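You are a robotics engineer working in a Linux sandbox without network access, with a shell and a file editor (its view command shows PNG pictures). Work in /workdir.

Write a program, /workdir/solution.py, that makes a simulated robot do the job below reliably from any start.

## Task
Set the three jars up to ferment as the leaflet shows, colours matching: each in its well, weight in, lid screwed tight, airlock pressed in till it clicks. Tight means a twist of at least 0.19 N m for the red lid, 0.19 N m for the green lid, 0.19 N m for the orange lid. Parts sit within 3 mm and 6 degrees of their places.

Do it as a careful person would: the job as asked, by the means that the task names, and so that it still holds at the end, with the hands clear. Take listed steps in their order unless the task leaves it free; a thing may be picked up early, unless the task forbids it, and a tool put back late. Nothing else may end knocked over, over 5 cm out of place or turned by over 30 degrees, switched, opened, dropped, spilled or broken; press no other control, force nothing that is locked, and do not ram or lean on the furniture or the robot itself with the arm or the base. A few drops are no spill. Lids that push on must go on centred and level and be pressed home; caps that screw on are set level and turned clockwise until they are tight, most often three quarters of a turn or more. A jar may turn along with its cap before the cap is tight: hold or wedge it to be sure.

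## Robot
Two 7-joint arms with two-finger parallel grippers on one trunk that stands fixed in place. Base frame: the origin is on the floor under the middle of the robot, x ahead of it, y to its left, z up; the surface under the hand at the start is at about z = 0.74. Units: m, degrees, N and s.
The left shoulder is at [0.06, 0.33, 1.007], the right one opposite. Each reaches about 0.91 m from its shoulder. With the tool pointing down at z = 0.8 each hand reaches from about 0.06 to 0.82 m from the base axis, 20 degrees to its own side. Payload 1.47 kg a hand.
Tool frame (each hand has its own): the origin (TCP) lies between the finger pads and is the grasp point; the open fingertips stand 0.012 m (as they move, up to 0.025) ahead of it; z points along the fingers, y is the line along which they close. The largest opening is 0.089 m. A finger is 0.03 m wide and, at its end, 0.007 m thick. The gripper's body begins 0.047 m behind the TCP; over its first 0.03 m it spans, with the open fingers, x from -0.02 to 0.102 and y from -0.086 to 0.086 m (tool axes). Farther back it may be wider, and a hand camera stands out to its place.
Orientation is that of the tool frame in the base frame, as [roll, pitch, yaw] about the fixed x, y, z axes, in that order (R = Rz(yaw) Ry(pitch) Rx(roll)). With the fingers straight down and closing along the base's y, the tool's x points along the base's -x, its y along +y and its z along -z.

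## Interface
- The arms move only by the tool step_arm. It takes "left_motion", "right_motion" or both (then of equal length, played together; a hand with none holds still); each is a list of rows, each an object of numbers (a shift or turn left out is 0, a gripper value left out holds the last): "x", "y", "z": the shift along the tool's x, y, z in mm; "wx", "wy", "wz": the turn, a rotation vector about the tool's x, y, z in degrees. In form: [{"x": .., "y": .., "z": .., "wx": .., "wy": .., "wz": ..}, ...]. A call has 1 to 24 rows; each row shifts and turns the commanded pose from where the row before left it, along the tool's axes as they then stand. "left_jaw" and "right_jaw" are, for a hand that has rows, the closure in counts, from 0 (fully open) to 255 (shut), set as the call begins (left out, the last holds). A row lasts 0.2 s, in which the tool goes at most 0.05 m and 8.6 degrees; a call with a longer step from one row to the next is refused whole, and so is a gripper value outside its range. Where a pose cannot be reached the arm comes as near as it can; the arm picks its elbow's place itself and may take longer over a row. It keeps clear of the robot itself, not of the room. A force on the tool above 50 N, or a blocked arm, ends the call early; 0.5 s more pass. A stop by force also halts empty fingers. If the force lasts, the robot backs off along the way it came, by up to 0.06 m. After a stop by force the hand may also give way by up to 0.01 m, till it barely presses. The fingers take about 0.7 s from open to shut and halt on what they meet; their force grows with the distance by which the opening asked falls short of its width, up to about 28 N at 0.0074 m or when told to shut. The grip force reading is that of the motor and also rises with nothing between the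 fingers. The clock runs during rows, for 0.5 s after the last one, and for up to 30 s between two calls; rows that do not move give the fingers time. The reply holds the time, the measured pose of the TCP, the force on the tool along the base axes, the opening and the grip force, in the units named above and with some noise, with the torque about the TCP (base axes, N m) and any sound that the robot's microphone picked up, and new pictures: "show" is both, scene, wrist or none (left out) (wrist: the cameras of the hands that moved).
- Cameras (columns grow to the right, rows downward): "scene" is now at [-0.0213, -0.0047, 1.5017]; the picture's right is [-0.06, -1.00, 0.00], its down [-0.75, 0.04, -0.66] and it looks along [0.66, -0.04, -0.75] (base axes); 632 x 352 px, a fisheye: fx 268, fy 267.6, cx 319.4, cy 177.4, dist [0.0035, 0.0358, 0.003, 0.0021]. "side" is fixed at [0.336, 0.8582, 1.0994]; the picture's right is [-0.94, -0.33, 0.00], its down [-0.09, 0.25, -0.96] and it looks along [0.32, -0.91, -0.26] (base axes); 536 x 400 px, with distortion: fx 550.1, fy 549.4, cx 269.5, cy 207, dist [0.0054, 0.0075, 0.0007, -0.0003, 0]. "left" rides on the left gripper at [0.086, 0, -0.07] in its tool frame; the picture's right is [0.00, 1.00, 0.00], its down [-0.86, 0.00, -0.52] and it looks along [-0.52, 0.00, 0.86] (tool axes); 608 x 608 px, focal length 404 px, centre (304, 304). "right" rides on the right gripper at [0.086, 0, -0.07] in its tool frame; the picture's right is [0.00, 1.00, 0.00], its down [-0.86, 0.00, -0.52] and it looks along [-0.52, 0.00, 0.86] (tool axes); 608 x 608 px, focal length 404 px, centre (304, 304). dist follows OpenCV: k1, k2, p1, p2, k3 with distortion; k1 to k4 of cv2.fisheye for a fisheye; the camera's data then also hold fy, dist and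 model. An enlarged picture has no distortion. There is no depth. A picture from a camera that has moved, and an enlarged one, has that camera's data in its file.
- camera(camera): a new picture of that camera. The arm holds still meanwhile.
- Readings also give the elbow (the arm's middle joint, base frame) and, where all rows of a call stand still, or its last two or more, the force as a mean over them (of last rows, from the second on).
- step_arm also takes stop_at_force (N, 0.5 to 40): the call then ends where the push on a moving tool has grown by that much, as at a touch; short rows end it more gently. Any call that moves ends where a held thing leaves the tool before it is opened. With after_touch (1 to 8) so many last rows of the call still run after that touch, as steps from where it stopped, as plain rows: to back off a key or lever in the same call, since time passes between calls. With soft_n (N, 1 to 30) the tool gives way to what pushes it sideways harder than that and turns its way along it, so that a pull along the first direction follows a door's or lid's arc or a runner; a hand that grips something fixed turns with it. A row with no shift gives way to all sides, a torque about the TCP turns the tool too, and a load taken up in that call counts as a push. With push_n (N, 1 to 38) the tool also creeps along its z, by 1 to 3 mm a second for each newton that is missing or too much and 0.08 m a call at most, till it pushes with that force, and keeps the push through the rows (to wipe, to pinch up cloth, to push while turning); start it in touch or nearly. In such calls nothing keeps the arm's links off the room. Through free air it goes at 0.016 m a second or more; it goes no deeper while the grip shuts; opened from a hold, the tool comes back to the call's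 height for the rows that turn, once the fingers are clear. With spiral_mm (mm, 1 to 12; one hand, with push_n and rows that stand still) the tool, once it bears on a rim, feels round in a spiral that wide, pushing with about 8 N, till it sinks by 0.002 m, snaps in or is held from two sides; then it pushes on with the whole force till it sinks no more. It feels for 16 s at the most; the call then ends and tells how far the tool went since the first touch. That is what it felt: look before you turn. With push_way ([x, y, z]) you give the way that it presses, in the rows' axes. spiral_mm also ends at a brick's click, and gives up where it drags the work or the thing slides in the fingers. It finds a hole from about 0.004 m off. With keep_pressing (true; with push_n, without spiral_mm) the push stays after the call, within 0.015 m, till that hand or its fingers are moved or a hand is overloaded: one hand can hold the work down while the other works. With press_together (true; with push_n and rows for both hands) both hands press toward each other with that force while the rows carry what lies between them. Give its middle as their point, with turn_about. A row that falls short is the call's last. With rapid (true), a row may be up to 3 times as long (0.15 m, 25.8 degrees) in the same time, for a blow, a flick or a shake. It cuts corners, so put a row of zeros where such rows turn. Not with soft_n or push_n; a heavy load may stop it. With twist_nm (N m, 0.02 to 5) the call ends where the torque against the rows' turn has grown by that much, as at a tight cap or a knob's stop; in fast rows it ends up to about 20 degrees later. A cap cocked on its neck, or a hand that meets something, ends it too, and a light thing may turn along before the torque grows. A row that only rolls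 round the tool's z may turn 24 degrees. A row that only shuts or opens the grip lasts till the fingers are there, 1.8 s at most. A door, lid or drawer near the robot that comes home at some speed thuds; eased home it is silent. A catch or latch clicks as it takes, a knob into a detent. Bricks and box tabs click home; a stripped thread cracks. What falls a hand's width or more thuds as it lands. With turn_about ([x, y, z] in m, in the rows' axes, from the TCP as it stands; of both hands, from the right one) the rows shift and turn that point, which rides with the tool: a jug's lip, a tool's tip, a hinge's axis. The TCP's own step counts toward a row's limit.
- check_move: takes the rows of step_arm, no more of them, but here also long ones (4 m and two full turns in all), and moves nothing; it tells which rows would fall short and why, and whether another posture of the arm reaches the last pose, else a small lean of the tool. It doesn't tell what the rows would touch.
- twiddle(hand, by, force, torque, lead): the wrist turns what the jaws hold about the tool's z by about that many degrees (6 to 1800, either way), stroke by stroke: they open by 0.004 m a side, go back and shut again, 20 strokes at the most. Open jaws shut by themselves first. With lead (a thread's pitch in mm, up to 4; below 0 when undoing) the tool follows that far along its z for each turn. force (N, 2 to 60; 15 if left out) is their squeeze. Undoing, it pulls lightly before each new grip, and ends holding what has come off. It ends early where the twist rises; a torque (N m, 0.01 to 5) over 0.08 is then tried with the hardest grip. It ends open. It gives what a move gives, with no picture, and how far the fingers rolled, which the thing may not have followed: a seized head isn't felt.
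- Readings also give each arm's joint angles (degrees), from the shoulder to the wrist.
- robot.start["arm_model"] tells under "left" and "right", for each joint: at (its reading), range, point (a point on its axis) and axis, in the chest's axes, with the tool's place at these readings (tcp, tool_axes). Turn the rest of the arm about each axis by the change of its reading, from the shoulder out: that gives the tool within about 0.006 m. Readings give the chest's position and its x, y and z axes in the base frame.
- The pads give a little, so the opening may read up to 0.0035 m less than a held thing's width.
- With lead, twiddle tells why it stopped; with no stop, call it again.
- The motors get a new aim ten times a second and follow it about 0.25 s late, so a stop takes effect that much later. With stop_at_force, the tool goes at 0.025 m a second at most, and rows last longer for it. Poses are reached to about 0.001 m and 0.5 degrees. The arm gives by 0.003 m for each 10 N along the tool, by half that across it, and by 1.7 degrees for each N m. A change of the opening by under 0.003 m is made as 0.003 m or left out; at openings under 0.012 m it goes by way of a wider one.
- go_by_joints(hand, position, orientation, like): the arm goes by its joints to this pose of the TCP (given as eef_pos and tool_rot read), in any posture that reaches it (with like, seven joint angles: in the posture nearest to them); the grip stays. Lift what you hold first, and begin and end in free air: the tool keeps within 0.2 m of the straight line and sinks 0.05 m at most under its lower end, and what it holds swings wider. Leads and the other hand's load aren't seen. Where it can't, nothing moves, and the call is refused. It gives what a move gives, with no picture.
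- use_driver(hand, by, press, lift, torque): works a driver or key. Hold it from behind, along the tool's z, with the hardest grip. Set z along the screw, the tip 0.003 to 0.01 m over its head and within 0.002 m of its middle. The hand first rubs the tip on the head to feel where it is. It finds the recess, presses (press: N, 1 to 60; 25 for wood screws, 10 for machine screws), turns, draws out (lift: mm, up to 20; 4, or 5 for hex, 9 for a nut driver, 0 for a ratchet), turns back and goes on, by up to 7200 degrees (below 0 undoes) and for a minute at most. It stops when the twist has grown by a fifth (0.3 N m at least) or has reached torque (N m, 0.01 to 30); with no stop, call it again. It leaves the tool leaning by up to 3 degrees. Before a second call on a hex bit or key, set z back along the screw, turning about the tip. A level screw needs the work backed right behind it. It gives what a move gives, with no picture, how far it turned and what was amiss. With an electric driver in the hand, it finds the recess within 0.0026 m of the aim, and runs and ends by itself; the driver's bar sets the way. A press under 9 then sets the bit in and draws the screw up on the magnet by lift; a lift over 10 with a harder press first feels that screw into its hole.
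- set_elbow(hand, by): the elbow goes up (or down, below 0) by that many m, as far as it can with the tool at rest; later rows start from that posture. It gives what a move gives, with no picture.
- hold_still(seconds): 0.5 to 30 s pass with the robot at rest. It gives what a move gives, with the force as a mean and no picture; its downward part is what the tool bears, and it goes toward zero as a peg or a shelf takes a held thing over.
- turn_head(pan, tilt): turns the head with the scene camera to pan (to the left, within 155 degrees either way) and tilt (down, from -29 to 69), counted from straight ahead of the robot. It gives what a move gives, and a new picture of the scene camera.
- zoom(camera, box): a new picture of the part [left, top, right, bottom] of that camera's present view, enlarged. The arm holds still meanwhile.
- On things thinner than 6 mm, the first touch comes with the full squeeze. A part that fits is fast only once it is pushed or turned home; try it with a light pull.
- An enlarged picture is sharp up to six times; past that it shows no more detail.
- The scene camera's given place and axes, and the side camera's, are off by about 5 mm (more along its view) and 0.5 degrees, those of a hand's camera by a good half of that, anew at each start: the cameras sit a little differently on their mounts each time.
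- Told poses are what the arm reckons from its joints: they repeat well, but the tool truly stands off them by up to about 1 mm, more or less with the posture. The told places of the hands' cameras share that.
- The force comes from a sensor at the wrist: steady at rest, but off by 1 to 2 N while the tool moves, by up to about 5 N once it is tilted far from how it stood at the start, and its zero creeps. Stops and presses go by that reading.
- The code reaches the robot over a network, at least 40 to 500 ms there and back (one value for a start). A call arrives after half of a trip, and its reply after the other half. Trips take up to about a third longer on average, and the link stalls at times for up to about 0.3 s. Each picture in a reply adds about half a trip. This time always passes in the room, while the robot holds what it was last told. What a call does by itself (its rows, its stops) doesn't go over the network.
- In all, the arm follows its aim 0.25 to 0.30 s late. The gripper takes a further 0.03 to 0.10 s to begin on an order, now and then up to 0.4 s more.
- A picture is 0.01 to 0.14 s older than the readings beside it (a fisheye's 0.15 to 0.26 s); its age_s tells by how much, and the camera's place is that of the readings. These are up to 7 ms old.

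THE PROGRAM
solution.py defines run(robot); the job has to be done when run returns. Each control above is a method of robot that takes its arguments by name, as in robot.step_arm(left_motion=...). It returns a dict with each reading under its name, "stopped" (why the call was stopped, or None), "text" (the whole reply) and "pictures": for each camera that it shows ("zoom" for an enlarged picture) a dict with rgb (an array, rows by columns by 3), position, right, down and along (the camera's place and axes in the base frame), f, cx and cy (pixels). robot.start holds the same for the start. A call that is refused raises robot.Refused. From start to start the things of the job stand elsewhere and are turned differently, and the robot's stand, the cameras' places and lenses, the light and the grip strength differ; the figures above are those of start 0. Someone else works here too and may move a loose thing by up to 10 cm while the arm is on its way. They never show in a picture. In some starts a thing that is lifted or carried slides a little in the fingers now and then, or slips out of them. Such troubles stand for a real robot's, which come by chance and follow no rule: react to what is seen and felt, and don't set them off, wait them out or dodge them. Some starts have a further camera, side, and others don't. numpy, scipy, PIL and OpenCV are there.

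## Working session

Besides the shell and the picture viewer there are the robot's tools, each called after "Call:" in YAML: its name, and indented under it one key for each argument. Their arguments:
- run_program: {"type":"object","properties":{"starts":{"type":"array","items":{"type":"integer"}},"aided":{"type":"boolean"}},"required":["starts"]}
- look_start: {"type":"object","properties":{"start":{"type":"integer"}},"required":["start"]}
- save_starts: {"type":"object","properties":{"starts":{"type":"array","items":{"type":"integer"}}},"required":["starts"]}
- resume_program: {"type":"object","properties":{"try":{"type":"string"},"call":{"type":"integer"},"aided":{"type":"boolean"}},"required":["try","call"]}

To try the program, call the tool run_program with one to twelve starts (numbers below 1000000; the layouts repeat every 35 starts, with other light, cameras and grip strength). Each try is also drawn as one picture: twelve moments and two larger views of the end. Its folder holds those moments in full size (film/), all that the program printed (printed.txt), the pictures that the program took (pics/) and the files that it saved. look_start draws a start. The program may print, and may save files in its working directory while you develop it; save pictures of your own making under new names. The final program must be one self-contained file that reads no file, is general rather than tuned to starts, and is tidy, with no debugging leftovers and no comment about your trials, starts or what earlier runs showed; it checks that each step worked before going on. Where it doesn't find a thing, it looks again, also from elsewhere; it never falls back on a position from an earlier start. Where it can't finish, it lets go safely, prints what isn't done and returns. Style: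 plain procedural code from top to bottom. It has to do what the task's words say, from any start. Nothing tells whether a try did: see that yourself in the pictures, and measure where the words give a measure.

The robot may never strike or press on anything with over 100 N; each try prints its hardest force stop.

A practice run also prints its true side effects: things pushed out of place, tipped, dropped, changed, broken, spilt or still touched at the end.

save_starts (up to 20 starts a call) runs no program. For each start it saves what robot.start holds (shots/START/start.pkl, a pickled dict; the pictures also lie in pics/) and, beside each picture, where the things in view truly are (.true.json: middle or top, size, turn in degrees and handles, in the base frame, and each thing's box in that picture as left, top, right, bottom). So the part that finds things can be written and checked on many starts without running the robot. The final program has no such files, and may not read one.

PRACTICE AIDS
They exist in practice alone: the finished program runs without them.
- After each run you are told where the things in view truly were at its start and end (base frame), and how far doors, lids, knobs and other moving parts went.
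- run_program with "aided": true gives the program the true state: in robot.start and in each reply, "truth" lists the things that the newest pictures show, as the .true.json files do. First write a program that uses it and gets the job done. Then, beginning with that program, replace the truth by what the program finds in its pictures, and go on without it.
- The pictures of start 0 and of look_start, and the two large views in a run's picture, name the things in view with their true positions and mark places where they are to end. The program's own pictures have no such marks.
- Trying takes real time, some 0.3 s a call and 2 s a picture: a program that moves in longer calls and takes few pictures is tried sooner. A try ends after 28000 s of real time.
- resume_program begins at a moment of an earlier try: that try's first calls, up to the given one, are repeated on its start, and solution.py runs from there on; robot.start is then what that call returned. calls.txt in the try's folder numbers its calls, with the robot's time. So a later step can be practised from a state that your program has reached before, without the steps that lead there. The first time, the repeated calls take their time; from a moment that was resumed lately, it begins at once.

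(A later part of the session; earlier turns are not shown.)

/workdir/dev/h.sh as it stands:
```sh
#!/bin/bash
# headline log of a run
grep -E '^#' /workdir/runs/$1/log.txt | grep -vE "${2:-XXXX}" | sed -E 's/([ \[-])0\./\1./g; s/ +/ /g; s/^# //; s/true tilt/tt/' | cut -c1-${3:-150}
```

Call:
run_program:
  starts: [175,176,177,178,179,180,181,182,183,184,185,186]
  aided: true

```text
start 175: the program ran to its end; ended at 892 s after 532 calls; force stops 0; side effects: none; picture: runs/041_start175/film.png
truly, at the start (base frame, m): jar board middle [0.707, -0.058, 0.754], turned -89.0 degrees; beet jar middle [0.832, 0.262, 0.794], turned -63.0 degrees; glass weight middle [0.442, 0.254, 0.751], turned -113.0 degrees; bean jar middle [0.73, 0.337, 0.794], turned -79.0 degrees; glass weight middle [0.607, 0.23, 0.751], turned -97.0 degrees; carrot jar middle [0.687, 0.216, 0.794], turned -112.0 degrees; glass weight middle [0.607, 0.058, 0.751], turned -79.0 degrees; red lid middle [0.565, -0.458, 0.75], turned -86.0 degrees; red airlock middle [0.758, -0.377, 0.793], turned -107.0 degrees; green lid middle [0.577, -0.336, 0.75], turned -72.0 degrees; green airlock middle [0.737, -0.443, 0.793], turned -107.0 degrees; orange lid middle [0.564, -0.219, 0.75], turned -87.0 degrees; orange airlock middle [0.779, -0.31, 0.793], turned -107.0 degrees
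truly, at the end (base frame, m): jar board middle [0.709, -0.057, 0.754], turned -89.0 degrees; beet jar middle [0.707, 0.049, 0.802], turned -92.0 degrees; glass weight middle [0.71, -0.057, 0.829], turned -160.0 degrees; bean jar middle [0.709, -0.057, 0.802], turned -111.0 degrees; glass weight middle [0.708, 0.048, 0.829], turned -111.0 degrees; carrot jar middle [0.711, -0.161, 0.802], turned -141.0 degrees; glass weight middle [0.71, -0.162, 0.829], turned 109.0 degrees; red lid middle [0.707, 0.049, 0.854], turned -87.0 degrees; red airlock middle [0.707, 0.049, 0.89], turned -118.0 degrees; green lid middle [0.709, -0.057, 0.854], turned -91.0 degrees; green airlock middle [0.709, -0.057, 0.89], turned -70.0 degrees; orange lid middle [0.711, -0.161, 0.854], turned -131.0 degrees; orange airlock middle [0.711, -0.161, 0.89], turned -93.0 degrees
The green weight: it slipped out of the fingers.
All three jars are set up.
calls 532 t 891.8 real 1220 cpu 45

start 176: the program ran to its end; ended at 1144 s after 624 calls; force stops 0; side effects: none; picture: runs/041_start176/film.png
truly, at the start (base frame, m): jar board middle [0.685, -0.045, 0.754], turned -86.0 degrees; beet jar middle [0.825, 0.263, 0.794], turned -49.0 degrees; glass weight middle [0.472, 0.3, 0.751], turned -110.0 degrees; bean jar middle [0.672, 0.309, 0.794], turned -122.0 degrees; glass weight middle [0.569, 0.276, 0.751], turned -78.0 degrees; carrot jar middle [0.677, 0.208, 0.794], turned -105.0 degrees; glass weight middle [0.574, 0.191, 0.751], turned -98.0 degrees; red lid middle [0.503, -0.345, 0.75], turned -87.0 degrees; red airlock middle [0.709, -0.372, 0.793], turned -83.0 degrees; green lid middle [0.595, -0.371, 0.75], turned -72.0 degrees; green airlock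 middle [0.717, -0.442, 0.793], turned -83.0 degrees; orange lid middle [0.542, -0.195, 0.75], turned -64.0 degrees; orange airlock middle [0.701, -0.303, 0.793], turned -83.0 degrees; airlock stand middle [0.709, -0.372, 0.754], turned -83.0 degrees
truly, at the end (base frame, m): jar board middle [0.686, -0.043, 0.754], turned -86.0 degrees; beet jar middle [0.678, 0.062, 0.802], turned -80.0 degrees; glass weight middle [0.687, -0.042, 0.829], turned -159.0 degrees; bean jar middle [0.686, -0.042, 0.802], turned -164.0 degrees; glass weight middle [0.678, 0.061, 0.829], turned -111.0 degrees; carrot jar middle [0.694, -0.147, 0.802], turned -86.0 degrees; glass weight middle [0.695, -0.147, 0.829], turned -138.0 degrees; red lid middle [0.678, 0.062, 0.854], turned -103.0 degrees; red airlock middle [0.678, 0.062, 0.89], turned 7.0 degrees; green lid middle [0.686, -0.042, 0.854], turned -38.0 degrees; green airlock middle [0.686, -0.042, 0.89], turned -46.0 degrees; orange lid middle [0.694, -0.147, 0.854], turned -108.0 degrees; orange airlock middle [0.694, -0.147, 0.89], turned -68.0 degrees; airlock stand middle [0.709, -0.372, 0.754], turned -83.0 degrees
All three jars are set up.
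calls 624 t 1144.4 real 1607 cpu 60

start 177: the program ran to its end; ended at 961 s after 562 calls; force stops 0; side effects: none; picture: runs/041_start177/film.png
truly, at the start (base frame, m): jar board middle [0.72, -0.053, 0.754], turned -89.0 degrees; beet jar middle [0.794, 0.281, 0.794], turned -77.0 degrees; glass weight middle [0.574, 0.291, 0.751], turned -70.0 degrees; bean jar middle [0.69, 0.39, 0.794], turned -106.0 degrees; glass weight middle [0.472, 0.203, 0.751], turned -116.0 degrees; carrot jar middle [0.703, 0.202, 0.794], turned -77.0 degrees; glass weight middle [0.53, 0.017, 0.751], turned -56.0 degrees; red lid middle [0.559, -0.437, 0.75], turned -110.0 degrees; red airlock middle [0.711, -0.396, 0.793], turned -96.0 degrees; green lid middle [0.468, -0.266, 0.75], turned -87.0 degrees; green airlock middle [0.703, -0.466, 0.793], turned -96.0 degrees; orange lid middle [0.499, -0.163, 0.75], turned -119.0 degrees; orange airlock middle [0.719, -0.326, 0.793], turned -96.0 degrees
truly, at the end (base frame, m): jar board middle [0.72, -0.052, 0.754], turned -89.0 degrees; beet jar middle [0.717, 0.052, 0.802], turned -111.0 degrees; glass weight middle [0.717, 0.052, 0.829], turned -103.0 degrees; bean jar middle [0.72, -0.051, 0.802], turned -135.0 degrees; glass weight middle [0.72, -0.05, 0.829], turned -136.0 degrees; carrot jar middle [0.722, -0.157, 0.802], turned -104.0 degrees; glass weight middle [0.722, -0.156, 0.829], turned -77.0 degrees; red lid middle [0.717, 0.052, 0.854], turned -121.0 degrees; red airlock middle [0.717, 0.052, 0.89], turned -126.0 degrees; green lid middle [0.72, -0.051, 0.854], turned -116.0 degrees; green airlock middle [0.72, -0.051, 0.89], turned -58.0 degrees; orange lid middle [0.722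, -0.157, 0.854], turned -164.0 degrees; orange airlock middle [0.722, -0.157, 0.89], turned -82.0 degrees; airlock stand middle [0.711, -0.396, 0.754], turned -96.0 degrees
All three jars are set up.
calls 562 t 961.4 real 1345 cpu 45

start 178: the program ran to its end; ended at 1098 s after 561 calls; force stops 0; side effects: none; picture: runs/041_start178/film.png
truly, at the start (base frame, m): jar board middle [0.685, -0.05, 0.754], turned -90.0 degrees; beet jar middle [0.839, 0.249, 0.794], turned -100.0 degrees; glass weight middle [0.497, 0.166, 0.751], turned -97.0 degrees; bean jar middle [0.655, 0.425, 0.794], turned -93.0 degrees; glass weight middle [0.599, 0.244, 0.751], turned -102.0 degrees; carrot jar middle [0.835, 0.058, 0.794], turned -104.0 degrees; glass weight middle [0.496, 0.029, 0.751], turned -118.0 degrees; red lid middle [0.448, -0.416, 0.75], turned -94.0 degrees; red airlock middle [0.734, -0.34, 0.793], turned -96.0 degrees; green lid middle [0.617, -0.342, 0.75], turned -114.0 degrees; green airlock middle [0.726, -0.409, 0.793], turned -96.0 degrees; orange lid middle [0.505, -0.211, 0.75], turned -100.0 degrees; orange airlock middle [0.741, -0.27, 0.793], turned -96.0 degrees; airlock stand middle [0.734, -0.34, 0.754], turned -96.0 degrees
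truly, at the end (base frame, m): jar board middle [0.687, -0.049, 0.754], turned -90.0 degrees; beet jar middle [0.687, 0.057, 0.802], turned 124.0 degrees; glass weight middle [0.688, -0.048, 0.829], turned -128.0 degrees; bean jar middle [0.687, -0.049, 0.802], turned -143.0 degrees; glass weight middle [0.688, 0.057, 0.829], turned -114.0 degrees; carrot jar middle [0.687, -0.154, 0.802], turned -130.0 degrees; glass weight middle [0.688, -0.153, 0.829], turned -149.0 degrees; red lid middle [0.687, 0.057, 0.854], turned -96.0 degrees; red airlock middle [0.687, 0.057, 0.89], turned -123.0 degrees; green lid middle [0.687, -0.049, 0.854], turned 168.0 degrees; green airlock middle [0.687, -0.049, 0.89], turned -73.0 degrees; orange lid middle [0.687, -0.154, 0.854], turned -145.0 degrees; orange airlock middle [0.687, -0.154, 0.89], turned -51.0 degrees
The red jar: it slipped out of the fingers.
All three jars are set up.
calls 561 t 1097.9 real 1483 cpu 50

start 179: the program ran to its end; ended at 987 s after 539 calls; force stops 0; side effects: none; picture: runs/041_start179/film.png
truly, at the start (base frame, m): jar board middle [0.685, -0.05, 0.754], turned -90.0 degrees; beet jar middle [0.807, 0.297, 0.794], turned -118.0 degrees; glass weight middle [0.482, 0.294, 0.751], turned -129.0 degrees; bean jar middle [0.661, 0.299, 0.794], turned -125.0 degrees; glass weight middle [0.572, 0.256, 0.751], turned -92.0 degrees; carrot jar middle [0.708, 0.175, 0.794], turned -99.0 degrees; glass weight middle [0.543, 0.183, 0.751], turned -111.0 degrees; red lid middle [0.605, -0.448, 0.75], turned -66.0 degrees; red airlock middle [0.704, -0.353, 0.793], turned -97.0 degrees; green lid middle [0.569, -0.332, 0.75], turned -86.0 degrees; green airlock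 middle [0.695, -0.422, 0.793], turned -97.0 degrees; orange lid middle [0.565, -0.202, 0.75], turned -109.0 degrees; orange airlock middle [0.712, -0.283, 0.793], turned -97.0 degrees
truly, at the end (base frame, m): jar board middle [0.686, -0.049, 0.754], turned -90.0 degrees; beet jar middle [0.687, 0.057, 0.802], turned -145.0 degrees; glass weight middle [0.686, -0.049, 0.829], turned 171.0 degrees; bean jar middle [0.686, -0.049, 0.802], turned 167.0 degrees; glass weight middle [0.687, 0.057, 0.829], turned -105.0 degrees; carrot jar middle [0.686, -0.153, 0.802], turned -124.0 degrees; glass weight middle [0.686, -0.152, 0.829], turned -149.0 degrees; red lid middle [0.687, 0.057, 0.854], turned -64.0 degrees; red airlock middle [0.687, 0.057, 0.89], turned -125.0 degrees; green lid middle [0.686, -0.049, 0.854], turned -147.0 degrees; green airlock middle [0.686, -0.049, 0.89], turned -57.0 degrees; orange lid middle [0.686, -0.153, 0.854], turned -121.0 degrees; orange airlock middle [0.686, -0.153, 0.89], turned -108.0 degrees
The green jar: it slipped out of the fingers.
The green jar: it slipped out of the fingers.
All three jars are set up.
calls 539 t 987.2 real 1328 cpu 56

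start 180: the program ran to its end; ended at 1024 s after 600 calls; force stops 0; side effects: none; picture: runs/041_start180/film.png
truly, at the start (base frame, m): jar board middle [0.685, -0.05, 0.754], turned -90.0 degrees; beet jar middle [0.866, 0.218, 0.794], turned -49.0 degrees; glass weight middle [0.617, 0.293, 0.751], turned -126.0 degrees; bean jar middle [0.714, 0.328, 0.794], turned -86.0 degrees; glass weight middle [0.487, 0.106, 0.751], turned -115.0 degrees; carrot jar middle [0.676, 0.186, 0.794], turned -93.0 degrees; glass weight middle [0.562, 0.088, 0.751], turned -120.0 degrees; red lid middle [0.593, -0.463, 0.75], turned -108.0 degrees; red airlock middle [0.756, -0.336, 0.793], turned -90.0 degrees; green lid middle [0.539, -0.335, 0.75], turned -77.0 degrees; green airlock middle [0.757, -0.406, 0.793], turned -90.0 degrees; orange lid middle [0.667, -0.298, 0.75], turned -102.0 degrees; orange airlock middle [0.756, -0.266, 0.793], turned -90.0 degrees
truly, at the end (base frame, m): jar board middle [0.686, -0.049, 0.754], turned -90.0 degrees; beet jar middle [0.686, 0.057, 0.802], turned -70.0 degrees; glass weight middle [0.686, 0.057, 0.829], turned -154.0 degrees; bean jar middle [0.687, -0.048, 0.802], turned -120.0 degrees; glass weight middle [0.688, -0.154, 0.829], turned -149.0 degrees; carrot jar middle [0.687, -0.154, 0.802], turned -120.0 degrees; glass weight middle [0.688, -0.048, 0.829], turned -145.0 degrees; red lid middle [0.686, 0.057, 0.854], turned -121.0 degrees; red airlock middle [0.686, 0.057, 0.89], turned 2.0 degrees; green lid middle [0.687, -0.048, 0.854], turned -121.0 degrees; green airlock middle [0.687, -0.048, 0.89], turned -65.0 degrees; orange lid middle [0.687, -0.154, 0.854], turned 78.0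 degrees; orange airlock middle [0.687, -0.154, 0.89], turned -60.0 degrees
The red weight: it slipped out of the fingers.
The green lid: it is no longer there.
All three jars are set up.
calls 600 t 1023.8 real 1451 cpu 57

start 181: the program ran to its end; ended at 1005 s after 609 calls; force stops 0; side effects: none; picture: runs/041_start181/film.png
truly, at the start (base frame, m): jar board middle [0.723, -0.047, 0.754], turned -84.0 degrees; beet jar middle [0.816, 0.284, 0.794], turned -49.0 degrees; glass weight middle [0.589, 0.301, 0.751], turned -93.0 degrees; bean jar middle [0.721, 0.389, 0.794], turned -86.0 degrees; glass weight middle [0.492, 0.143, 0.751], turned -96.0 degrees; carrot jar middle [0.662, 0.231, 0.794], turned -96.0 degrees; glass weight middle [0.552, 0.073, 0.751], turned -125.0 degrees; red lid middle [0.445, -0.32, 0.75], turned -122.0 degrees; red airlock middle [0.707, -0.345, 0.793], turned -86.0 degrees; green lid middle [0.601, -0.372, 0.75], turned -77.0 degrees; green airlock middle [0.712, -0.415, 0.793], turned -86.0 degrees; orange lid middle [0.505, -0.135, 0.75], turned -122.0 degrees; orange airlock middle [0.701, -0.276, 0.793], turned -86.0 degrees; airlock stand middle [0.707, -0.345, 0.754], turned -86.0 degrees
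truly, at the end (base frame, m): jar board middle [0.725, -0.047, 0.754], turned -84.0 degrees; beet jar middle [0.714, 0.058, 0.802], turned -73.0 degrees; glass weight middle [0.713, 0.057, 0.829], turned -120.0 degrees; bean jar middle [0.725, -0.046, 0.802], turned -119.0 degrees; glass weight middle [0.724, -0.046, 0.829], turned -121.0 degrees; carrot jar middle [0.737, -0.15, 0.802], turned -120.0 degrees; glass weight middle [0.735, -0.152, 0.829], turned -160.0 degrees; red lid middle [0.714, 0.058, 0.854], turned -136.0 degrees; red airlock middle [0.714, 0.058, 0.89], turned 1.0 degrees; green lid middle [0.725, -0.046, 0.854], turned -71.0 degrees; green airlock middle [0.725, -0.046, 0.89], turned -48.0 degrees; orange lid middle [0.737, -0.15, 0.854], turned -179.0 degrees; orange airlock middle [0.737, -0.15, 0.89], turned -71.0 degrees
All three jars are set up.
calls 609 t 1005.2 real 1413 cpu 45

start 182: the program ran to its end; ended at 841 s after 498 calls; force stops 0; side effects: none; picture: runs/041_start182/film.png
truly, at the start (base frame, m): jar board middle [0.685, -0.05, 0.754], turned -90.0 degrees; beet jar middle [0.854, 0.179, 0.794], turned -82.0 degrees; glass weight middle [0.543, 0.327, 0.751], turned -86.0 degrees; bean jar middle [0.789, 0.372, 0.794], turned -88.0 degrees; glass weight middle [0.49, 0.206, 0.751], turned -54.0 degrees; carrot jar middle [0.66, 0.201, 0.794], turned -82.0 degrees; glass weight middle [0.554, 0.015, 0.751], turned -50.0 degrees; red lid middle [0.562, -0.454, 0.75], turned -98.0 degrees; red airlock middle [0.727, -0.398, 0.793], turned -95.0 degrees; green lid middle [0.549, -0.354, 0.75], turned -67.0 degrees; green airlock middle [0.721, -0.468, 0.793], turned -95.0 degrees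; orange lid middle [0.51, -0.226, 0.75], turned -111.0 degrees; orange airlock middle [0.734, -0.329, 0.793], turned -95.0 degrees; airlock stand middle [0.727, -0.398, 0.754], turned -95.0 degrees; leaflet middle [0.975, -0.327, 0.873], turned -87.0 degrees
truly, at the end (base frame, m): jar board middle [0.686, -0.049, 0.754], turned -90.0 degrees; beet jar middle [0.686, 0.057, 0.802], turned -91.0 degrees; glass weight middle [0.687, 0.057, 0.829], turned -110.0 degrees; bean jar middle [0.687, -0.048, 0.802], turned -121.0 degrees; glass weight middle [0.686, -0.049, 0.829], turned -76.0 degrees; carrot jar middle [0.686, -0.153, 0.802], turned -112.0 degrees; glass weight middle [0.686, -0.153, 0.829], turned -102.0 degrees; red lid middle [0.686, 0.057, 0.854], turned -76.0 degrees; red airlock middle [0.686, 0.057, 0.89], turned -123.0 degrees; green lid middle [0.687, -0.048, 0.854], turned -83.0 degrees; green airlock middle [0.687, -0.048, 0.89], turned -56.0 degrees; orange lid middle [0.686, -0.153, 0.854], turned -156.0 degrees; orange airlock middle [0.686, -0.153, 0.89], turned -80.0 degrees; airlock stand middle [0.727, -0.398, 0.754], turned -95.0 degrees
All three jars are set up.
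calls 498 t 840.8 real 1180 cpu 43

start 183: the program ran to its end; ended at 1262 s after 703 calls; force stops 0; side effects: none; picture: runs/041_start183/film.png
truly, at the start (base frame, m): jar board middle [0.701, -0.048, 0.754], turned -89.0 degrees; beet jar middle [0.817, 0.167, 0.794], turned -74.0 degrees; glass weight middle [0.467, 0.237, 0.751], turned -91.0 degrees; bean jar middle [0.831, 0.31, 0.794], turned -57.0 degrees; glass weight middle [0.539, 0.262, 0.751], turned -72.0 degrees; carrot jar middle [0.673, 0.223, 0.794], turned -98.0 degrees; glass weight middle [0.589, 0.184, 0.751], turned -58.0 degrees; red lid middle [0.455, -0.345, 0.75], turned -128.0 degrees; red airlock middle [0.694, -0.401, 0.793], turned -100.0 degrees; green lid middle [0.556, -0.377, 0.75], turned -77.0 degrees; green airlock middle [0.682, -0.47, 0.793], turned -100.0 degrees; orange lid middle [0.597, -0.135, 0.75], turned -118.0 degrees; orange airlock middle [0.707, -0.332, 0.793], turned -100.0 degrees
truly, at the end (base frame, m): jar board middle [0.702, -0.047, 0.754], turned -89.0 degrees; beet jar middle [0.699, 0.059, 0.802], turned -82.0 degrees; glass weight middle [0.705, -0.152, 0.829], turned -150.0 degrees; bean jar middle [0.703, -0.047, 0.802], turned -101.0 degrees; glass weight middle [0.699, 0.059, 0.829], turned -80.0 degrees; carrot jar middle [0.704, -0.152, 0.802], turned -135.0 degrees; glass weight middle [0.703, -0.048, 0.829], turned -100.0 degrees; red lid middle [0.699, 0.059, 0.854], turned -160.0 degrees; red airlock middle [0.699, 0.059, 0.89], turned -114.0 degrees; green lid middle [0.703, -0.047, 0.854], turned -126.0 degrees; green airlock middle [0.703, -0.047, 0.89], turned -61.0 degrees; orange lid middle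 [0.704, -0.152, 0.854], turned 41.0 degrees; orange airlock middle [0.704, -0.152, 0.89], turned -123.0 degrees; airlock stand middle [0.694, -0.401, 0.754], turned -100.0 degrees
The red lid: the fingers did not close on it.
The orange airlock: the fingers did not close on it.
All three jars are set up.
calls 703 t 1262.2 real 1707 cpu 81

start 184: the program ran to its end; ended at 1082 s after 563 calls; force stops 0; side effects: none; picture: runs/041_start184/film.png
truly, at the start (base frame, m): jar board middle [0.726, -0.051, 0.754], turned -91.0 degrees; beet jar middle [0.804, 0.31, 0.794], turned -80.0 degrees; glass weight middle [0.525, 0.325, 0.751], turned -93.0 degrees; bean jar middle [0.646, 0.392, 0.794], turned -123.0 degrees; glass weight middle [0.562, 0.233, 0.751], turned -91.0 degrees; carrot jar middle [0.751, 0.215, 0.794], turned -96.0 degrees; glass weight middle [0.488, 0.037, 0.751], turned -85.0 degrees; red lid middle [0.439, -0.377, 0.75], turned -111.0 degrees; red airlock middle [0.738, -0.363, 0.793], turned -89.0 degrees; green lid middle [0.616, -0.345, 0.75], turned -101.0 degrees; green airlock middle [0.74, -0.433, 0.793], turned -89.0 degrees; orange lid middle [0.537, -0.226, 0.75], turned -87.0 degrees; orange airlock middle [0.736, -0.293, 0.793], turned -89.0 degrees
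truly, at the end (base frame, m): jar board middle [0.727, -0.05, 0.754], turned -91.0 degrees; beet jar middle [0.73, 0.056, 0.802], turned -111.0 degrees; glass weight middle [0.73, 0.054, 0.829], turned -125.0 degrees; bean jar middle [0.728, -0.05, 0.802], turned -158.0 degrees; glass weight middle [0.729, -0.05, 0.829], turned -120.0 degrees; carrot jar middle [0.725, -0.154, 0.802], turned -135.0 degrees; glass weight middle [0.726, -0.154, 0.829], turned -120.0 degrees; red lid middle [0.73, 0.056, 0.854], turned -132.0 degrees; red airlock middle [0.73, 0.056, 0.89], turned 4.0 degrees; green lid middle [0.728, -0.05, 0.854], turned -117.0 degrees; green airlock middle [0.728, -0.05, 0.89], turned -52.0 degrees; orange lid middle [0.725, -0.154, 0.854], turned -129.0 degrees; orange airlock middle [0.725, -0.154, 0.89], turned -74.0 degrees
All three jars are set up.
calls 563 t 1081.4 real 1489 cpu 54

start 185: the program ran to its end; ended at 948 s after 577 calls; force stops 0; side effects: none; picture: runs/041_start185/film.png
truly, at the start (base frame, m): jar board middle [0.722, -0.059, 0.754], turned -90.0 degrees; beet jar middle [0.836, 0.237, 0.794], turned -53.0 degrees; glass weight middle [0.45, 0.264, 0.751], turned -59.0 degrees; bean jar middle [0.693, 0.292, 0.794], turned -72.0 degrees; glass weight middle [0.588, 0.253, 0.751], turned -100.0 degrees; carrot jar middle [0.707, 0.172, 0.794], turned -98.0 degrees; glass weight middle [0.542, 0.029, 0.751], turned -106.0 degrees; red lid middle [0.494, -0.393, 0.75], turned -122.0 degrees; red airlock middle [0.732, -0.361, 0.793], turned -69.0 degrees; green lid middle [0.615, -0.38, 0.75], turned -84.0 degrees; green airlock middle [0.757, -0.427, 0.793], turned -69.0 degrees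; orange lid middle [0.566, -0.134, 0.75], turned -57.0 degrees; orange airlock middle [0.708, -0.296, 0.793], turned -69.0 degrees; airlock stand middle [0.732, -0.361, 0.754], turned -69.0 degrees; leaflet middle [0.923, -0.184, 0.873], turned -95.0 degrees
truly, at the end (base frame, m): jar board middle [0.723, -0.058, 0.754], turned -90.0 degrees; beet jar middle [0.723, 0.048, 0.802], turned -74.0 degrees; glass weight middle [0.722, -0.057, 0.829], turned -119.0 degrees; bean jar middle [0.722, -0.058, 0.802], turned -117.0 degrees; glass weight middle [0.723, 0.048, 0.829], turned -111.0 degrees; carrot jar middle [0.723, -0.163, 0.802], turned -156.0 degrees; glass weight middle [0.722, -0.163, 0.829], turned -128.0 degrees; red lid middle [0.723, 0.048, 0.854], turned -116.0 degrees; red airlock middle [0.723, 0.048, 0.89], turned 5.0 degrees; green lid middle [0.722, -0.058, 0.854], turned -90.0 degrees; green airlock middle [0.722, -0.058, 0.89], turned -59.0 degrees; orange lid middle [0.723, -0.163, 0.854], turned -108.0 degrees; orange airlock middle [0.723, -0.163, 0.89], turned -78.0 degrees
The green weight: it slipped out of the fingers.
All three jars are set up.
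calls 577 t 948.1 real 1348 cpu 50

start 186: the program ran to its end; ended at 1191 s after 591 calls; force stops 0; side effects: none; picture: runs/041_start186/film.png
truly, at the start (base frame, m): jar board middle [0.685, -0.05, 0.754], turned -90.0 degrees; beet jar middle [0.866, 0.288, 0.794], turned -93.0 degrees; glass weight middle [0.585, 0.315, 0.751], turned -86.0 degrees; bean jar middle [0.745, 0.387, 0.794], turned -82.0 degrees; glass weight middle [0.511, 0.218, 0.751], turned -87.0 degrees; carrot jar middle [0.807, 0.092, 0.794], turned -66.0 degrees; glass weight middle [0.675, 0.227, 0.751], turned -61.0 degrees; red lid middle [0.501, -0.376, 0.75], turned -75.0 degrees; red airlock middle [0.756, -0.375, 0.793], turned -70.0 degrees; green lid middle [0.632, -0.373, 0.75], turned -108.0 degrees; green airlock middle [0.78, -0.441, 0.793], turned -70.0 degrees; orange lid middle [0.529, -0.212, 0.75], turned -78.0 degrees; orange airlock middle [0.732, -0.309, 0.793], turned -70.0 degrees
truly, at the end (base frame, m): jar board middle [0.687, -0.049, 0.754], turned -90.0 degrees; beet jar middle [0.688, 0.056, 0.802], turned -140.0 degrees; glass weight middle [0.688, 0.057, 0.829], turned -94.0 degrees; bean jar middle [0.687, -0.048, 0.802], turned -115.0 degrees; glass weight middle [0.688, -0.154, 0.829], turned -132.0 degrees; carrot jar middle [0.687, -0.153, 0.802], turned -101.0 degrees; glass weight middle [0.688, -0.048, 0.829], turned -126.0 degrees; red lid middle [0.688, 0.056, 0.854], turned -86.0 degrees; red airlock middle [0.688, 0.056, 0.89], turned 1.0 degrees; green lid middle [0.687, -0.048, 0.854], turned -93.0 degrees; green airlock middle [0.687, -0.048, 0.89], turned -31.0 degrees; orange lid middle [0.687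, -0.153, 0.854], turned -129.0 degrees; orange airlock middle [0.687, -0.153, 0.89], turned -54.0 degrees
The red jar: it slipped out of the fingers.
The red weight: it slipped out of the fingers.
The green weight: it is no longer there.
All three jars are set up.
calls 591 t 1190.4 real 1566 cpu 61
```

```bash
cd /workdir/dev; ./h.sh 041_start181 'survey' 140 | grep -A8 'LOOK weight_is_in False orange$' | head -12; python3 t37.py 041 | tail -12; echo; ./h.sh 041_start183 'survey' 150 | grep -B7 -A12 'did not close'
```

```text
LOOK weight_is_in False orange
locate right True orange weight [.5525 .0721 .74 ] tilt .0 sc .88 sup .98 err [ .5 -.9 -. ] tt 0 z .74
grip orange weight right off 6 lean 1 cost 1 direct
picked orange weight [.5524 .0717 .74 ] tilt .0 sc .88 sup .98 err [-.6 -.3 -. ] tt 0 z .74
inspect [-.5 .4 41.4] lean 1.0 best .71 err [-.8 -1.3 -.1] tt 0 z .79
inspect [-.5 .4 41.4] lean 1.0 best .61 err [-.7 -.3 .1] tt 0 z .87
LOOK weight_is_in False orange weight [ .7358 -.1544 .818 ] tilt .0 sc .88 sup .98 err [-.2 -.4 . ] tt 0 z .818
LOOK weight_is_in True orange weight [ .7344 -.155 .818 ] tilt .0 sc .88 sup .98 err [ .4 -2. . ] tt 0 z .818
LOOK lid_is_tight False red
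0.1 041_start175 red -5.0 -2.0 [0.5, 6.1, 6.5, 5.7, 5.7, 5.1, 4.2] lat 3.4 1.0->1.0
0.0 041_start186 red -2.0 0.0 [0.2, 6.3, 7.8, 6.8, 7.1, 4.4, 5.3] lat 3.7 1.0->1.0
0.0 041_start179 orange -2.0 0.0 [0.2, 6.9, 6.8, 6.9, 5.7, 5.0, 6.0] lat 3.4 1.0->1.0
0.0 041_start182 green -1.0 0.0 [0.4, 6.3, 6.2, 5.2, 6.5, 3.8, 4.9] lat 4.8 1.0->1.0
0.0 041_start183 green -12.0 0.0 [0.5, 5.6, 5.9, 6.5, 6.4, 3.5, 3.9] lat 2.3 0.0->0.0
36 rms/axis 0.7526937507858176
minFz 0.07 [0.1 0.4 0.6]
last -0.28 [3.2 4.6 5.5]
lat 0.03 [2.6 3.4 4.4]
n 0.02 [7. 7. 7.]
dyaw 0.02 [ 1.5  5.  12. ]
before 0.6972166887783944 after 0.7359800721939873

picked orange weight [.4661 .2372 .74 ] tilt .0 sc .88 sup .96 err [ 1.1 -.8 -. ] tt 0 z .74
inspect [ 1. -.3 42.6] lean -.1 best .76 err [-.1 . -.5] tt 0 z .791
inspect [ 1. -.3 42.6] lean -.1 best .71 err [-.7 1.1 -1.2] tt 1 z .87
LOOK weight_is_in True orange weight [ .7047 -.1532 .818 ] tilt .0 sc .88 sup .96 err [.7 .8 . ] tt 0 z .818
LOOK lid_is_tight False red
locate right True red lid [ .4547 -.3454 .74 ] tilt .0 sc .89 sup .87 err [-.3 -.4 . ] tt 0 z .74
grip red lid right off 2 lean 16 cost 0 direct
PRINT The red lid: the fingers did not close on it.
RECOVER
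LOOK lid_is_tight False red
locate right True red lid [ .5154 -.276 .74 ] tilt .0 sc .91 sup .98 err [.4 . . ] tt 0 z .74
grip red lid right off 23 lean 16 cost 2 direct
picked red lid [ .5153 -.2758 .74 ] tilt .0 sc .91 sup .98 err [.3 .2 . ] tt 0 z .74
inspect [-6.1 -.1 25.6] lean 16.1 best .94 err [-.1 .3 .4] tt 0 z .789
inspect [-5.8 -.4 25.8] lean 16.1 best .93 err [ .6 1.2 -. ] tt 0 z .88
tighten True [.21, .24, .28, .29] F [-1.8 . 17.9]
LOOK lid_is_tight True red lid [.6984 .0594 .8442] tilt .2 sc .88 sup 1.00 err [-.5 .4 .2] tt 0 z .844
LOOK lid_is_tight False green
locate right True green lid [ .5556 -.3773 .74 ] tilt .0 sc .91 sup .87 err [-.4 -.3 . ] tt 0 z .74
grip green lid right off 20 lean 1 cost 2 direct
--
LOOK airlock_is_home False orange
locate right False orange airlock [ .7023 -.1518 .8079] tilt .5 sc .70 sup .88 err [-122. -56.9 93.4] tt 88 z .731
locate right False orange airlock [ .8062 -.4377 .752 ] tilt .0 sc .47 sup .88 err [ -17.8 -342.7 37.5] tt 88 z .731
locate right False orange airlock [ .8181 -.2831 .752 ] tilt .0 sc .36 sup .88 err [ -5.9 -188.1 37.5] tt 88 z .731
study orange airlock [ .7853 -.4425 .7717] tilt 68.5 sc .45 sup .51 err [ -1.1 -355.9 30.9] tt 88 z .731 [ .908 -.2031 .3664]
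locate right True orange airlock [ .7853 -.4425 .7717] tilt 68.5 sc .45 sup .51 err [ -1.1 -355.9 30.9] tt 88 z .731
grip orange airlock right off -4 lean 20 cost 109 RELAY
PRINT The orange airlock: the fingers did not close on it.
RECOVER
LOOK airlock_is_home False orange
locate right False orange airlock [ .7853 -.4425 .7717] tilt 68.5 sc .45 sup .51 err [ -1.1 -355.9 30.9] tt 88 z .731
locate right False orange airlock [ .8654 -.5749 .754 ] tilt 88.0 sc .47 sup .51 err [ 62.2 -444. -.6] tt 88 z .731
study orange airlock [ .785 -.1085 .7539] tilt 88.0 sc .57 sup .79 err [-.1 .7 -.7] tt 88 z .731 [.9391 .3418 .0349]
locate right True orange airlock [ .785 -.1085 .7539] tilt 88.0 sc .57 sup .79 err [-.1 .7 -.7] tt 88 z .731
grip orange airlock right off 3 lean 40 cost 181 RELAY
picked orange airlock [ .7852 -.1084 .7539] tilt 88.0 sc .57 sup .79 err [ .2 .8 -.7] tt 88 z .731
inspect [-73.4 . -38. ] lean 127.9 best .46 err [ .7 .8 -.6] tt 88 z .881
put down orange airlock [ .5011 -.1016 .7532] tilt 87.7 sc .57 sup .79 err [ 2.4 -. -1.2] tt 88 z .731
study orange airlock [ .494 -.0997 .7539] tilt 88.0 sc .53 sup .68 err [-2.8 1.2 -.7] tt 88 z .731 [.3418 .9391 .0349]
locate right True orange airlock [ .494 -.0997 .7539] tilt 88.0 sc .53 sup .68 err [-2.8 1.2 -.7] tt 88 z .731
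```

```bash
cd /workdir/dev; sed -n '/picked orange airlock \[ 0.70/,/locate right False orange airlock/p' ../runs/041_start183/log.txt | sed -E 's/ T [^g]*g/ g/; s/ q [-0-9 ]*//' | cut -c1-175 | head -60; sed -n '/grip red lid right off 2 lean 16/,+8p' ../runs/041_start183/log.txt | sed -E 's/ T [^g]*g/ g/; s/ q [-0-9 ]*//' | cut -c1-150; sed -n '/weight_is_in False orange weight/,/lid_is_tight False red/p' ../runs/041_start181/log.txt | grep -E 'refind|LOOK'| cut -c1-150;  grep -E 'refind orange (mouth|weight)' ../runs/041_start181/log.txt | cut -c1-150
```

```text
# picked orange airlock [ 0.7072 -0.3316  0.752 ] tilt 0.0 sc 0.70 sup 0.88 err [ 0.2  0.4 -0.5] true tilt 1 z 0.752
524 958.2 r 0.7072 -0.3328 0.8627 | 179.9 -19.9 0.1 F 0.0 -1.0 -0.4 g 0.0319
  PIC 525 right
# inspect [-74.9   0.   13.1] lean 77.9 best 0.77 err [-30.6  -0.9  14.9] true tilt 1 z 0.79
526 961.6 r 0.7686 -0.2272 0.8284 | 179.8 -20.1 15.4 F 0.1 -0.6 -0.3 g 0.0319
527 963.1 r 0.768 -0.2271 0.9161 | 179.8 -20.1 15.4 F 0.0 -0.9 -0.2 g 0.0319
528 965.2 r 0.768 -0.1341 0.9157 | 179.7 -20.1 15.3 F -0.1 -0.9 -0.6 g 0.0319
  PIC 529 right
# inspect [-74.9   0.   13.1] lean 77.9 best 0.57 err [-29.6  -9.2  15.8] true tilt 1 z 0.843
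530 968.3 r 0.7067 -0.1505 0.955 | -178.8 -77.8 14.7 F 0.1 -0.8 -0.6 g 0.0319
531 971.0 r 0.7073 -0.1502 0.9261 | -179.4 -78.1 14.8 F -0.1 -0.7 -0.5 g 0.0319
532 hold_still
533 973.2 r 0.7072 -0.1502 0.9239 | -179.5 -78.1 14.8 F -0.2 -0.9 -0.6 g 0.0319
534 974.2 r 0.7072 -0.1503 0.9225 | -179.5 -78.1 14.8 F -0.1 -0.9 -0.1 g 0.0319
535 975.3 r 0.707 -0.1501 0.9199 | -179.5 -78.1 14.8 F -0.3 -0.8 -0.3 g 0.0319
536 976.4 r 0.7073 -0.15 0.9187 | -179.4 -78.1 14.8 F -0.1 -0.7 -0.5 g 0.0319
537 977.5 r 0.707 -0.15 0.9164 | -179.4 -78.1 14.8 F -0.1 -0.6 -0.5 g 0.0319
538 978.5 r 0.7072 -0.15 0.9139 | -179.4 -78.1 14.8 F -0.2 -0.7 -0.6 g 0.0319
539 979.6 r 0.7071 -0.15 0.9118 | -179.4 -78.1 14.8 F 0.0 -0.8 -0.5 g 0.0319
540 980.7 r 0.7073 -0.1499 0.9107 | -179.4 -78.1 14.8 F -0.1 -0.6 -0.5 g 0.0319
541 981.8 r 0.7071 -0.15 0.9078 | -179.5 -78.1 14.8 F -0.1 -0.5 -0.7 g 0.0319
542 982.9 r 0.707 -0.1501 0.9061 | -179.5 -78.1 14.8 F 0.0 -0.4 -0.7 g 0.0319
543 983.9 r 0.7073 -0.1499 0.9039 | -179.4 -78.1 14.8 F 0.1 -0.8 -0.6 g 0.0319
544 985.0 r 0.7072 -0.1501 0.9018 | -179.4 -78.2 14.8 F 0.0 -0.8 -0.6 g 0.0319
545 986.1 r 0.7072 -0.1497 0.8998 | -179.4 -78.2 14.8 F 0.0 -0.8 -0.4 g 0.0319
546 987.2 r 0.7069 -0.15 0.8971 | -179.5 -78.1 14.8 F -0.1 -0.6 -0.5 g 0.0319
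547 988.2 r 0.7071 -0.1498 0.8961 | -179.5 -78.1 14.8 F 0.0 -0.7 -0.3 g 0.0319
548 989.3 r 0.707 -0.1505 0.894 | -179.5 -78.1 14.8 F -0.1 -0.8 -0.6 g 0.0319
549 990.5 r 0.707 -0.1503 0.893 | -179.5 -78.2 14.8 F -0.6 -0.9 1.2 g 0.0319
550 991.6 r 0.7071 -0.1503 0.8929 | -179.5 -78.5 14.8 F -1.0 -1.1 4.2 g 0.0319
551 992.7 r 0.7067 -0.1503 0.8927 | -179.6 -78.8 14.9 F 0.3 -0.8 5.8 g 0.0319
552 993.7 r 0.7077 -0.1501 0.8925 | -179.5 -79.1 14.9 F -1.1 -0.9 8.3 g 0.0319
553 994.8 r 0.7079 -0.1499 0.8921 | -179.6 -79.3 14.9 F -1.0 -1.3 10.0 g 0.0319
554 995.9 r 0.7067 -0.1509 0.8851 | -179.5 -78.8 14.9 F -0.8 -0.7 5.1 g 0.0319
555 997.0 r 0.7059 -0.1506 0.8842 | -179.5 -78.8 14.8 F -1.0 -0.9 5.3 g 0.0319
556 998.0 r 0.7058 -0.1511 0.8839 | -179.5 -78.9 14.9 F -1.1 -1.3 7.7 g 0.0319
557 999.1 r 0.7056 -0.1508 0.8839 | -179.6 -79.1 14.9 F -2.2 -1.7 10.2 g 0.0319
558 1000.2 r 0.7045 -0.1513 0.8839 | -179.5 -78.4 14.8 F -1.1 -0.8 2.6 g 0.0319
# press 22.0 clicks 2 [-2.  -1.  10.8] 26 z 0.8839
559 1001.9 r 0.7051 -0.1514 0.8824 | -178.9 -77.9 14.2 F -0.2 -0.8 -0.5 g 0.0548heard: thud
560 1003.7 r 0.7045 -0.1517 0.9792 | -178.9 -77.8 14.2 F 0.0 -1.1 -0.6 g 0.0548
561 1008.5 r 0.4204 -0.5999 1.0016 | -179.7 0.0 -36.9 F -0.4 -0.3 -0.1 g 0.0548
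562 1013.4 r 0.4201 -0.6003 1.0003 | -179.7 0.0 -36.7 F 0.1 -0.4 0.4 g 0.0548
563 1016.7 r 0.6379 -0.1696 0.9829 | 179.9 -11.9 15.6 F -0.4 -0.7 0.4 g 0.0548
  PIC 564 right
# LOOK airlock_is_home False orange
565 1018.9 r 0.7016 -0.1522 0.9817 | -179.8 -14.8 15.5 F -0.4 -0.6 -0.1 g 0.0888
  PIC 566 right
# locate right False orange airlock [ 0.7023 -0.1518  0.8079] tilt 0.5 sc 0.70 sup 0.88 err [-122.   -56.9   93.4] true tilt 88 z 0.731
# grip red lid right off 2 lean 16 cost 0 direct
204 392.3 r 0.4553 -0.3456 0.9048 | -179.9 -16.1 0.0 F -0.1 -0.3 -0.3 g 0.08
205 397.2 r 0.4542 -0.3455 0.7995 | -179.9 -16.1 -0.1 F 0.1 -0.4 -0.1 g 0.08
  PIC 206 right
207 398.3 r 0.4542 -0.3455 0.7995 | -179.9 -16.1 0.0 F 0.0 -0.5 -0.1 g 0.08
208 400.4 r 0.4537 -0.3459 0.7673 | -179.9 -16.1 0.0 F -0.1 -0.3 -0.1 g 0.08
209 402.2 r 0.4533 -0.3455 0.7677 | -180.0 -16.0 -0.2 F -1.8 -0.9 4.3 g 0.0
# PRINT The red lid: the fingers did not close on it.
# RECOVER
# LOOK weight_is_in False orange weight [ 0.7358 -0.1544  0.818 ] tilt 0.0 sc 0.88 sup 0.98 err [-0.2 -0.4  0. ] true tilt 0 z 0.818
  refind orange mouth [ 0.7351 -0.1539  0.7466] tilt 0.0 sc 0.61 sup 0.98 err [ 0.1 -1.9 -1.4] true tilt 0 z 0.748
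  refind orange weight [ 0.7344 -0.155   0.8186] tilt 0.0 sc 0.95 sup 0.99 err [ 0.4 -2.   0.6] true tilt 0 z 0.818
# LOOK weight_is_in True orange weight [ 0.7344 -0.155   0.818 ] tilt 0.0 sc 0.88 sup 0.98 err [ 0.4 -2.   0. ] true tilt 0 z 0.818
  refind red mouth [0.7123 0.0579 0.7466] tilt 0.0 sc 0.72 sup 0.97 err [ 0.3 -0.1 -1.4] true tilt 0 z 0.748
# LOOK lid_is_tight False red
  refind orange mouth [ 0.7517 -0.1303  0.748 ] tilt 0.0 sc 0.04 sup 0.00 err [  89.7 -361.3    8. ] true tilt 0 z 0.74
  refind orange mouth [ 0.7361 -0.1498  0.7478] tilt 0.0 sc 0.60 sup 0.93 err [ 1.1  2.2 -0.2] true tilt 0 z 0.748
  refind orange mouth [ 0.735  -0.1524  0.7462] tilt 0.0 sc 0.63 sup 0.99 err [-0.  -0.4 -1.8] true tilt 0 z 0.748
  refind orange weight [ 0.727  -0.1604  0.818 ] tilt 0.0 sc 0.00 sup 0.00 err [   5.  -115.4    0. ] true tilt 0 z 0.818
  refind orange mouth [ 0.7346 -0.1527  0.7465] tilt 0.0 sc 0.60 sup 0.99 err [ 0.6 -0.7 -1.5] true tilt 0 z 0.748
  refind orange weight [ 0.7358 -0.1544  0.8185] tilt 0.0 sc 0.95 sup 1.00 err [-0.2 -0.4  0.5] true tilt 0 z 0.818
  refind orange mouth [ 0.7351 -0.1539  0.7466] tilt 0.0 sc 0.61 sup 0.98 err [ 0.1 -1.9 -1.4] true tilt 0 z 0.748
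  refind orange weight [ 0.7344 -0.155   0.8186] tilt 0.0 sc 0.95 sup 0.99 err [ 0.4 -2.   0.6] true tilt 0 z 0.818
  refind orange mouth [ 0.7358 -0.1544  0.7468] tilt 0.0 sc 0.60 sup 0.99 err [ 0.8 -2.4 -1.2] true tilt 0 z 0.748
```

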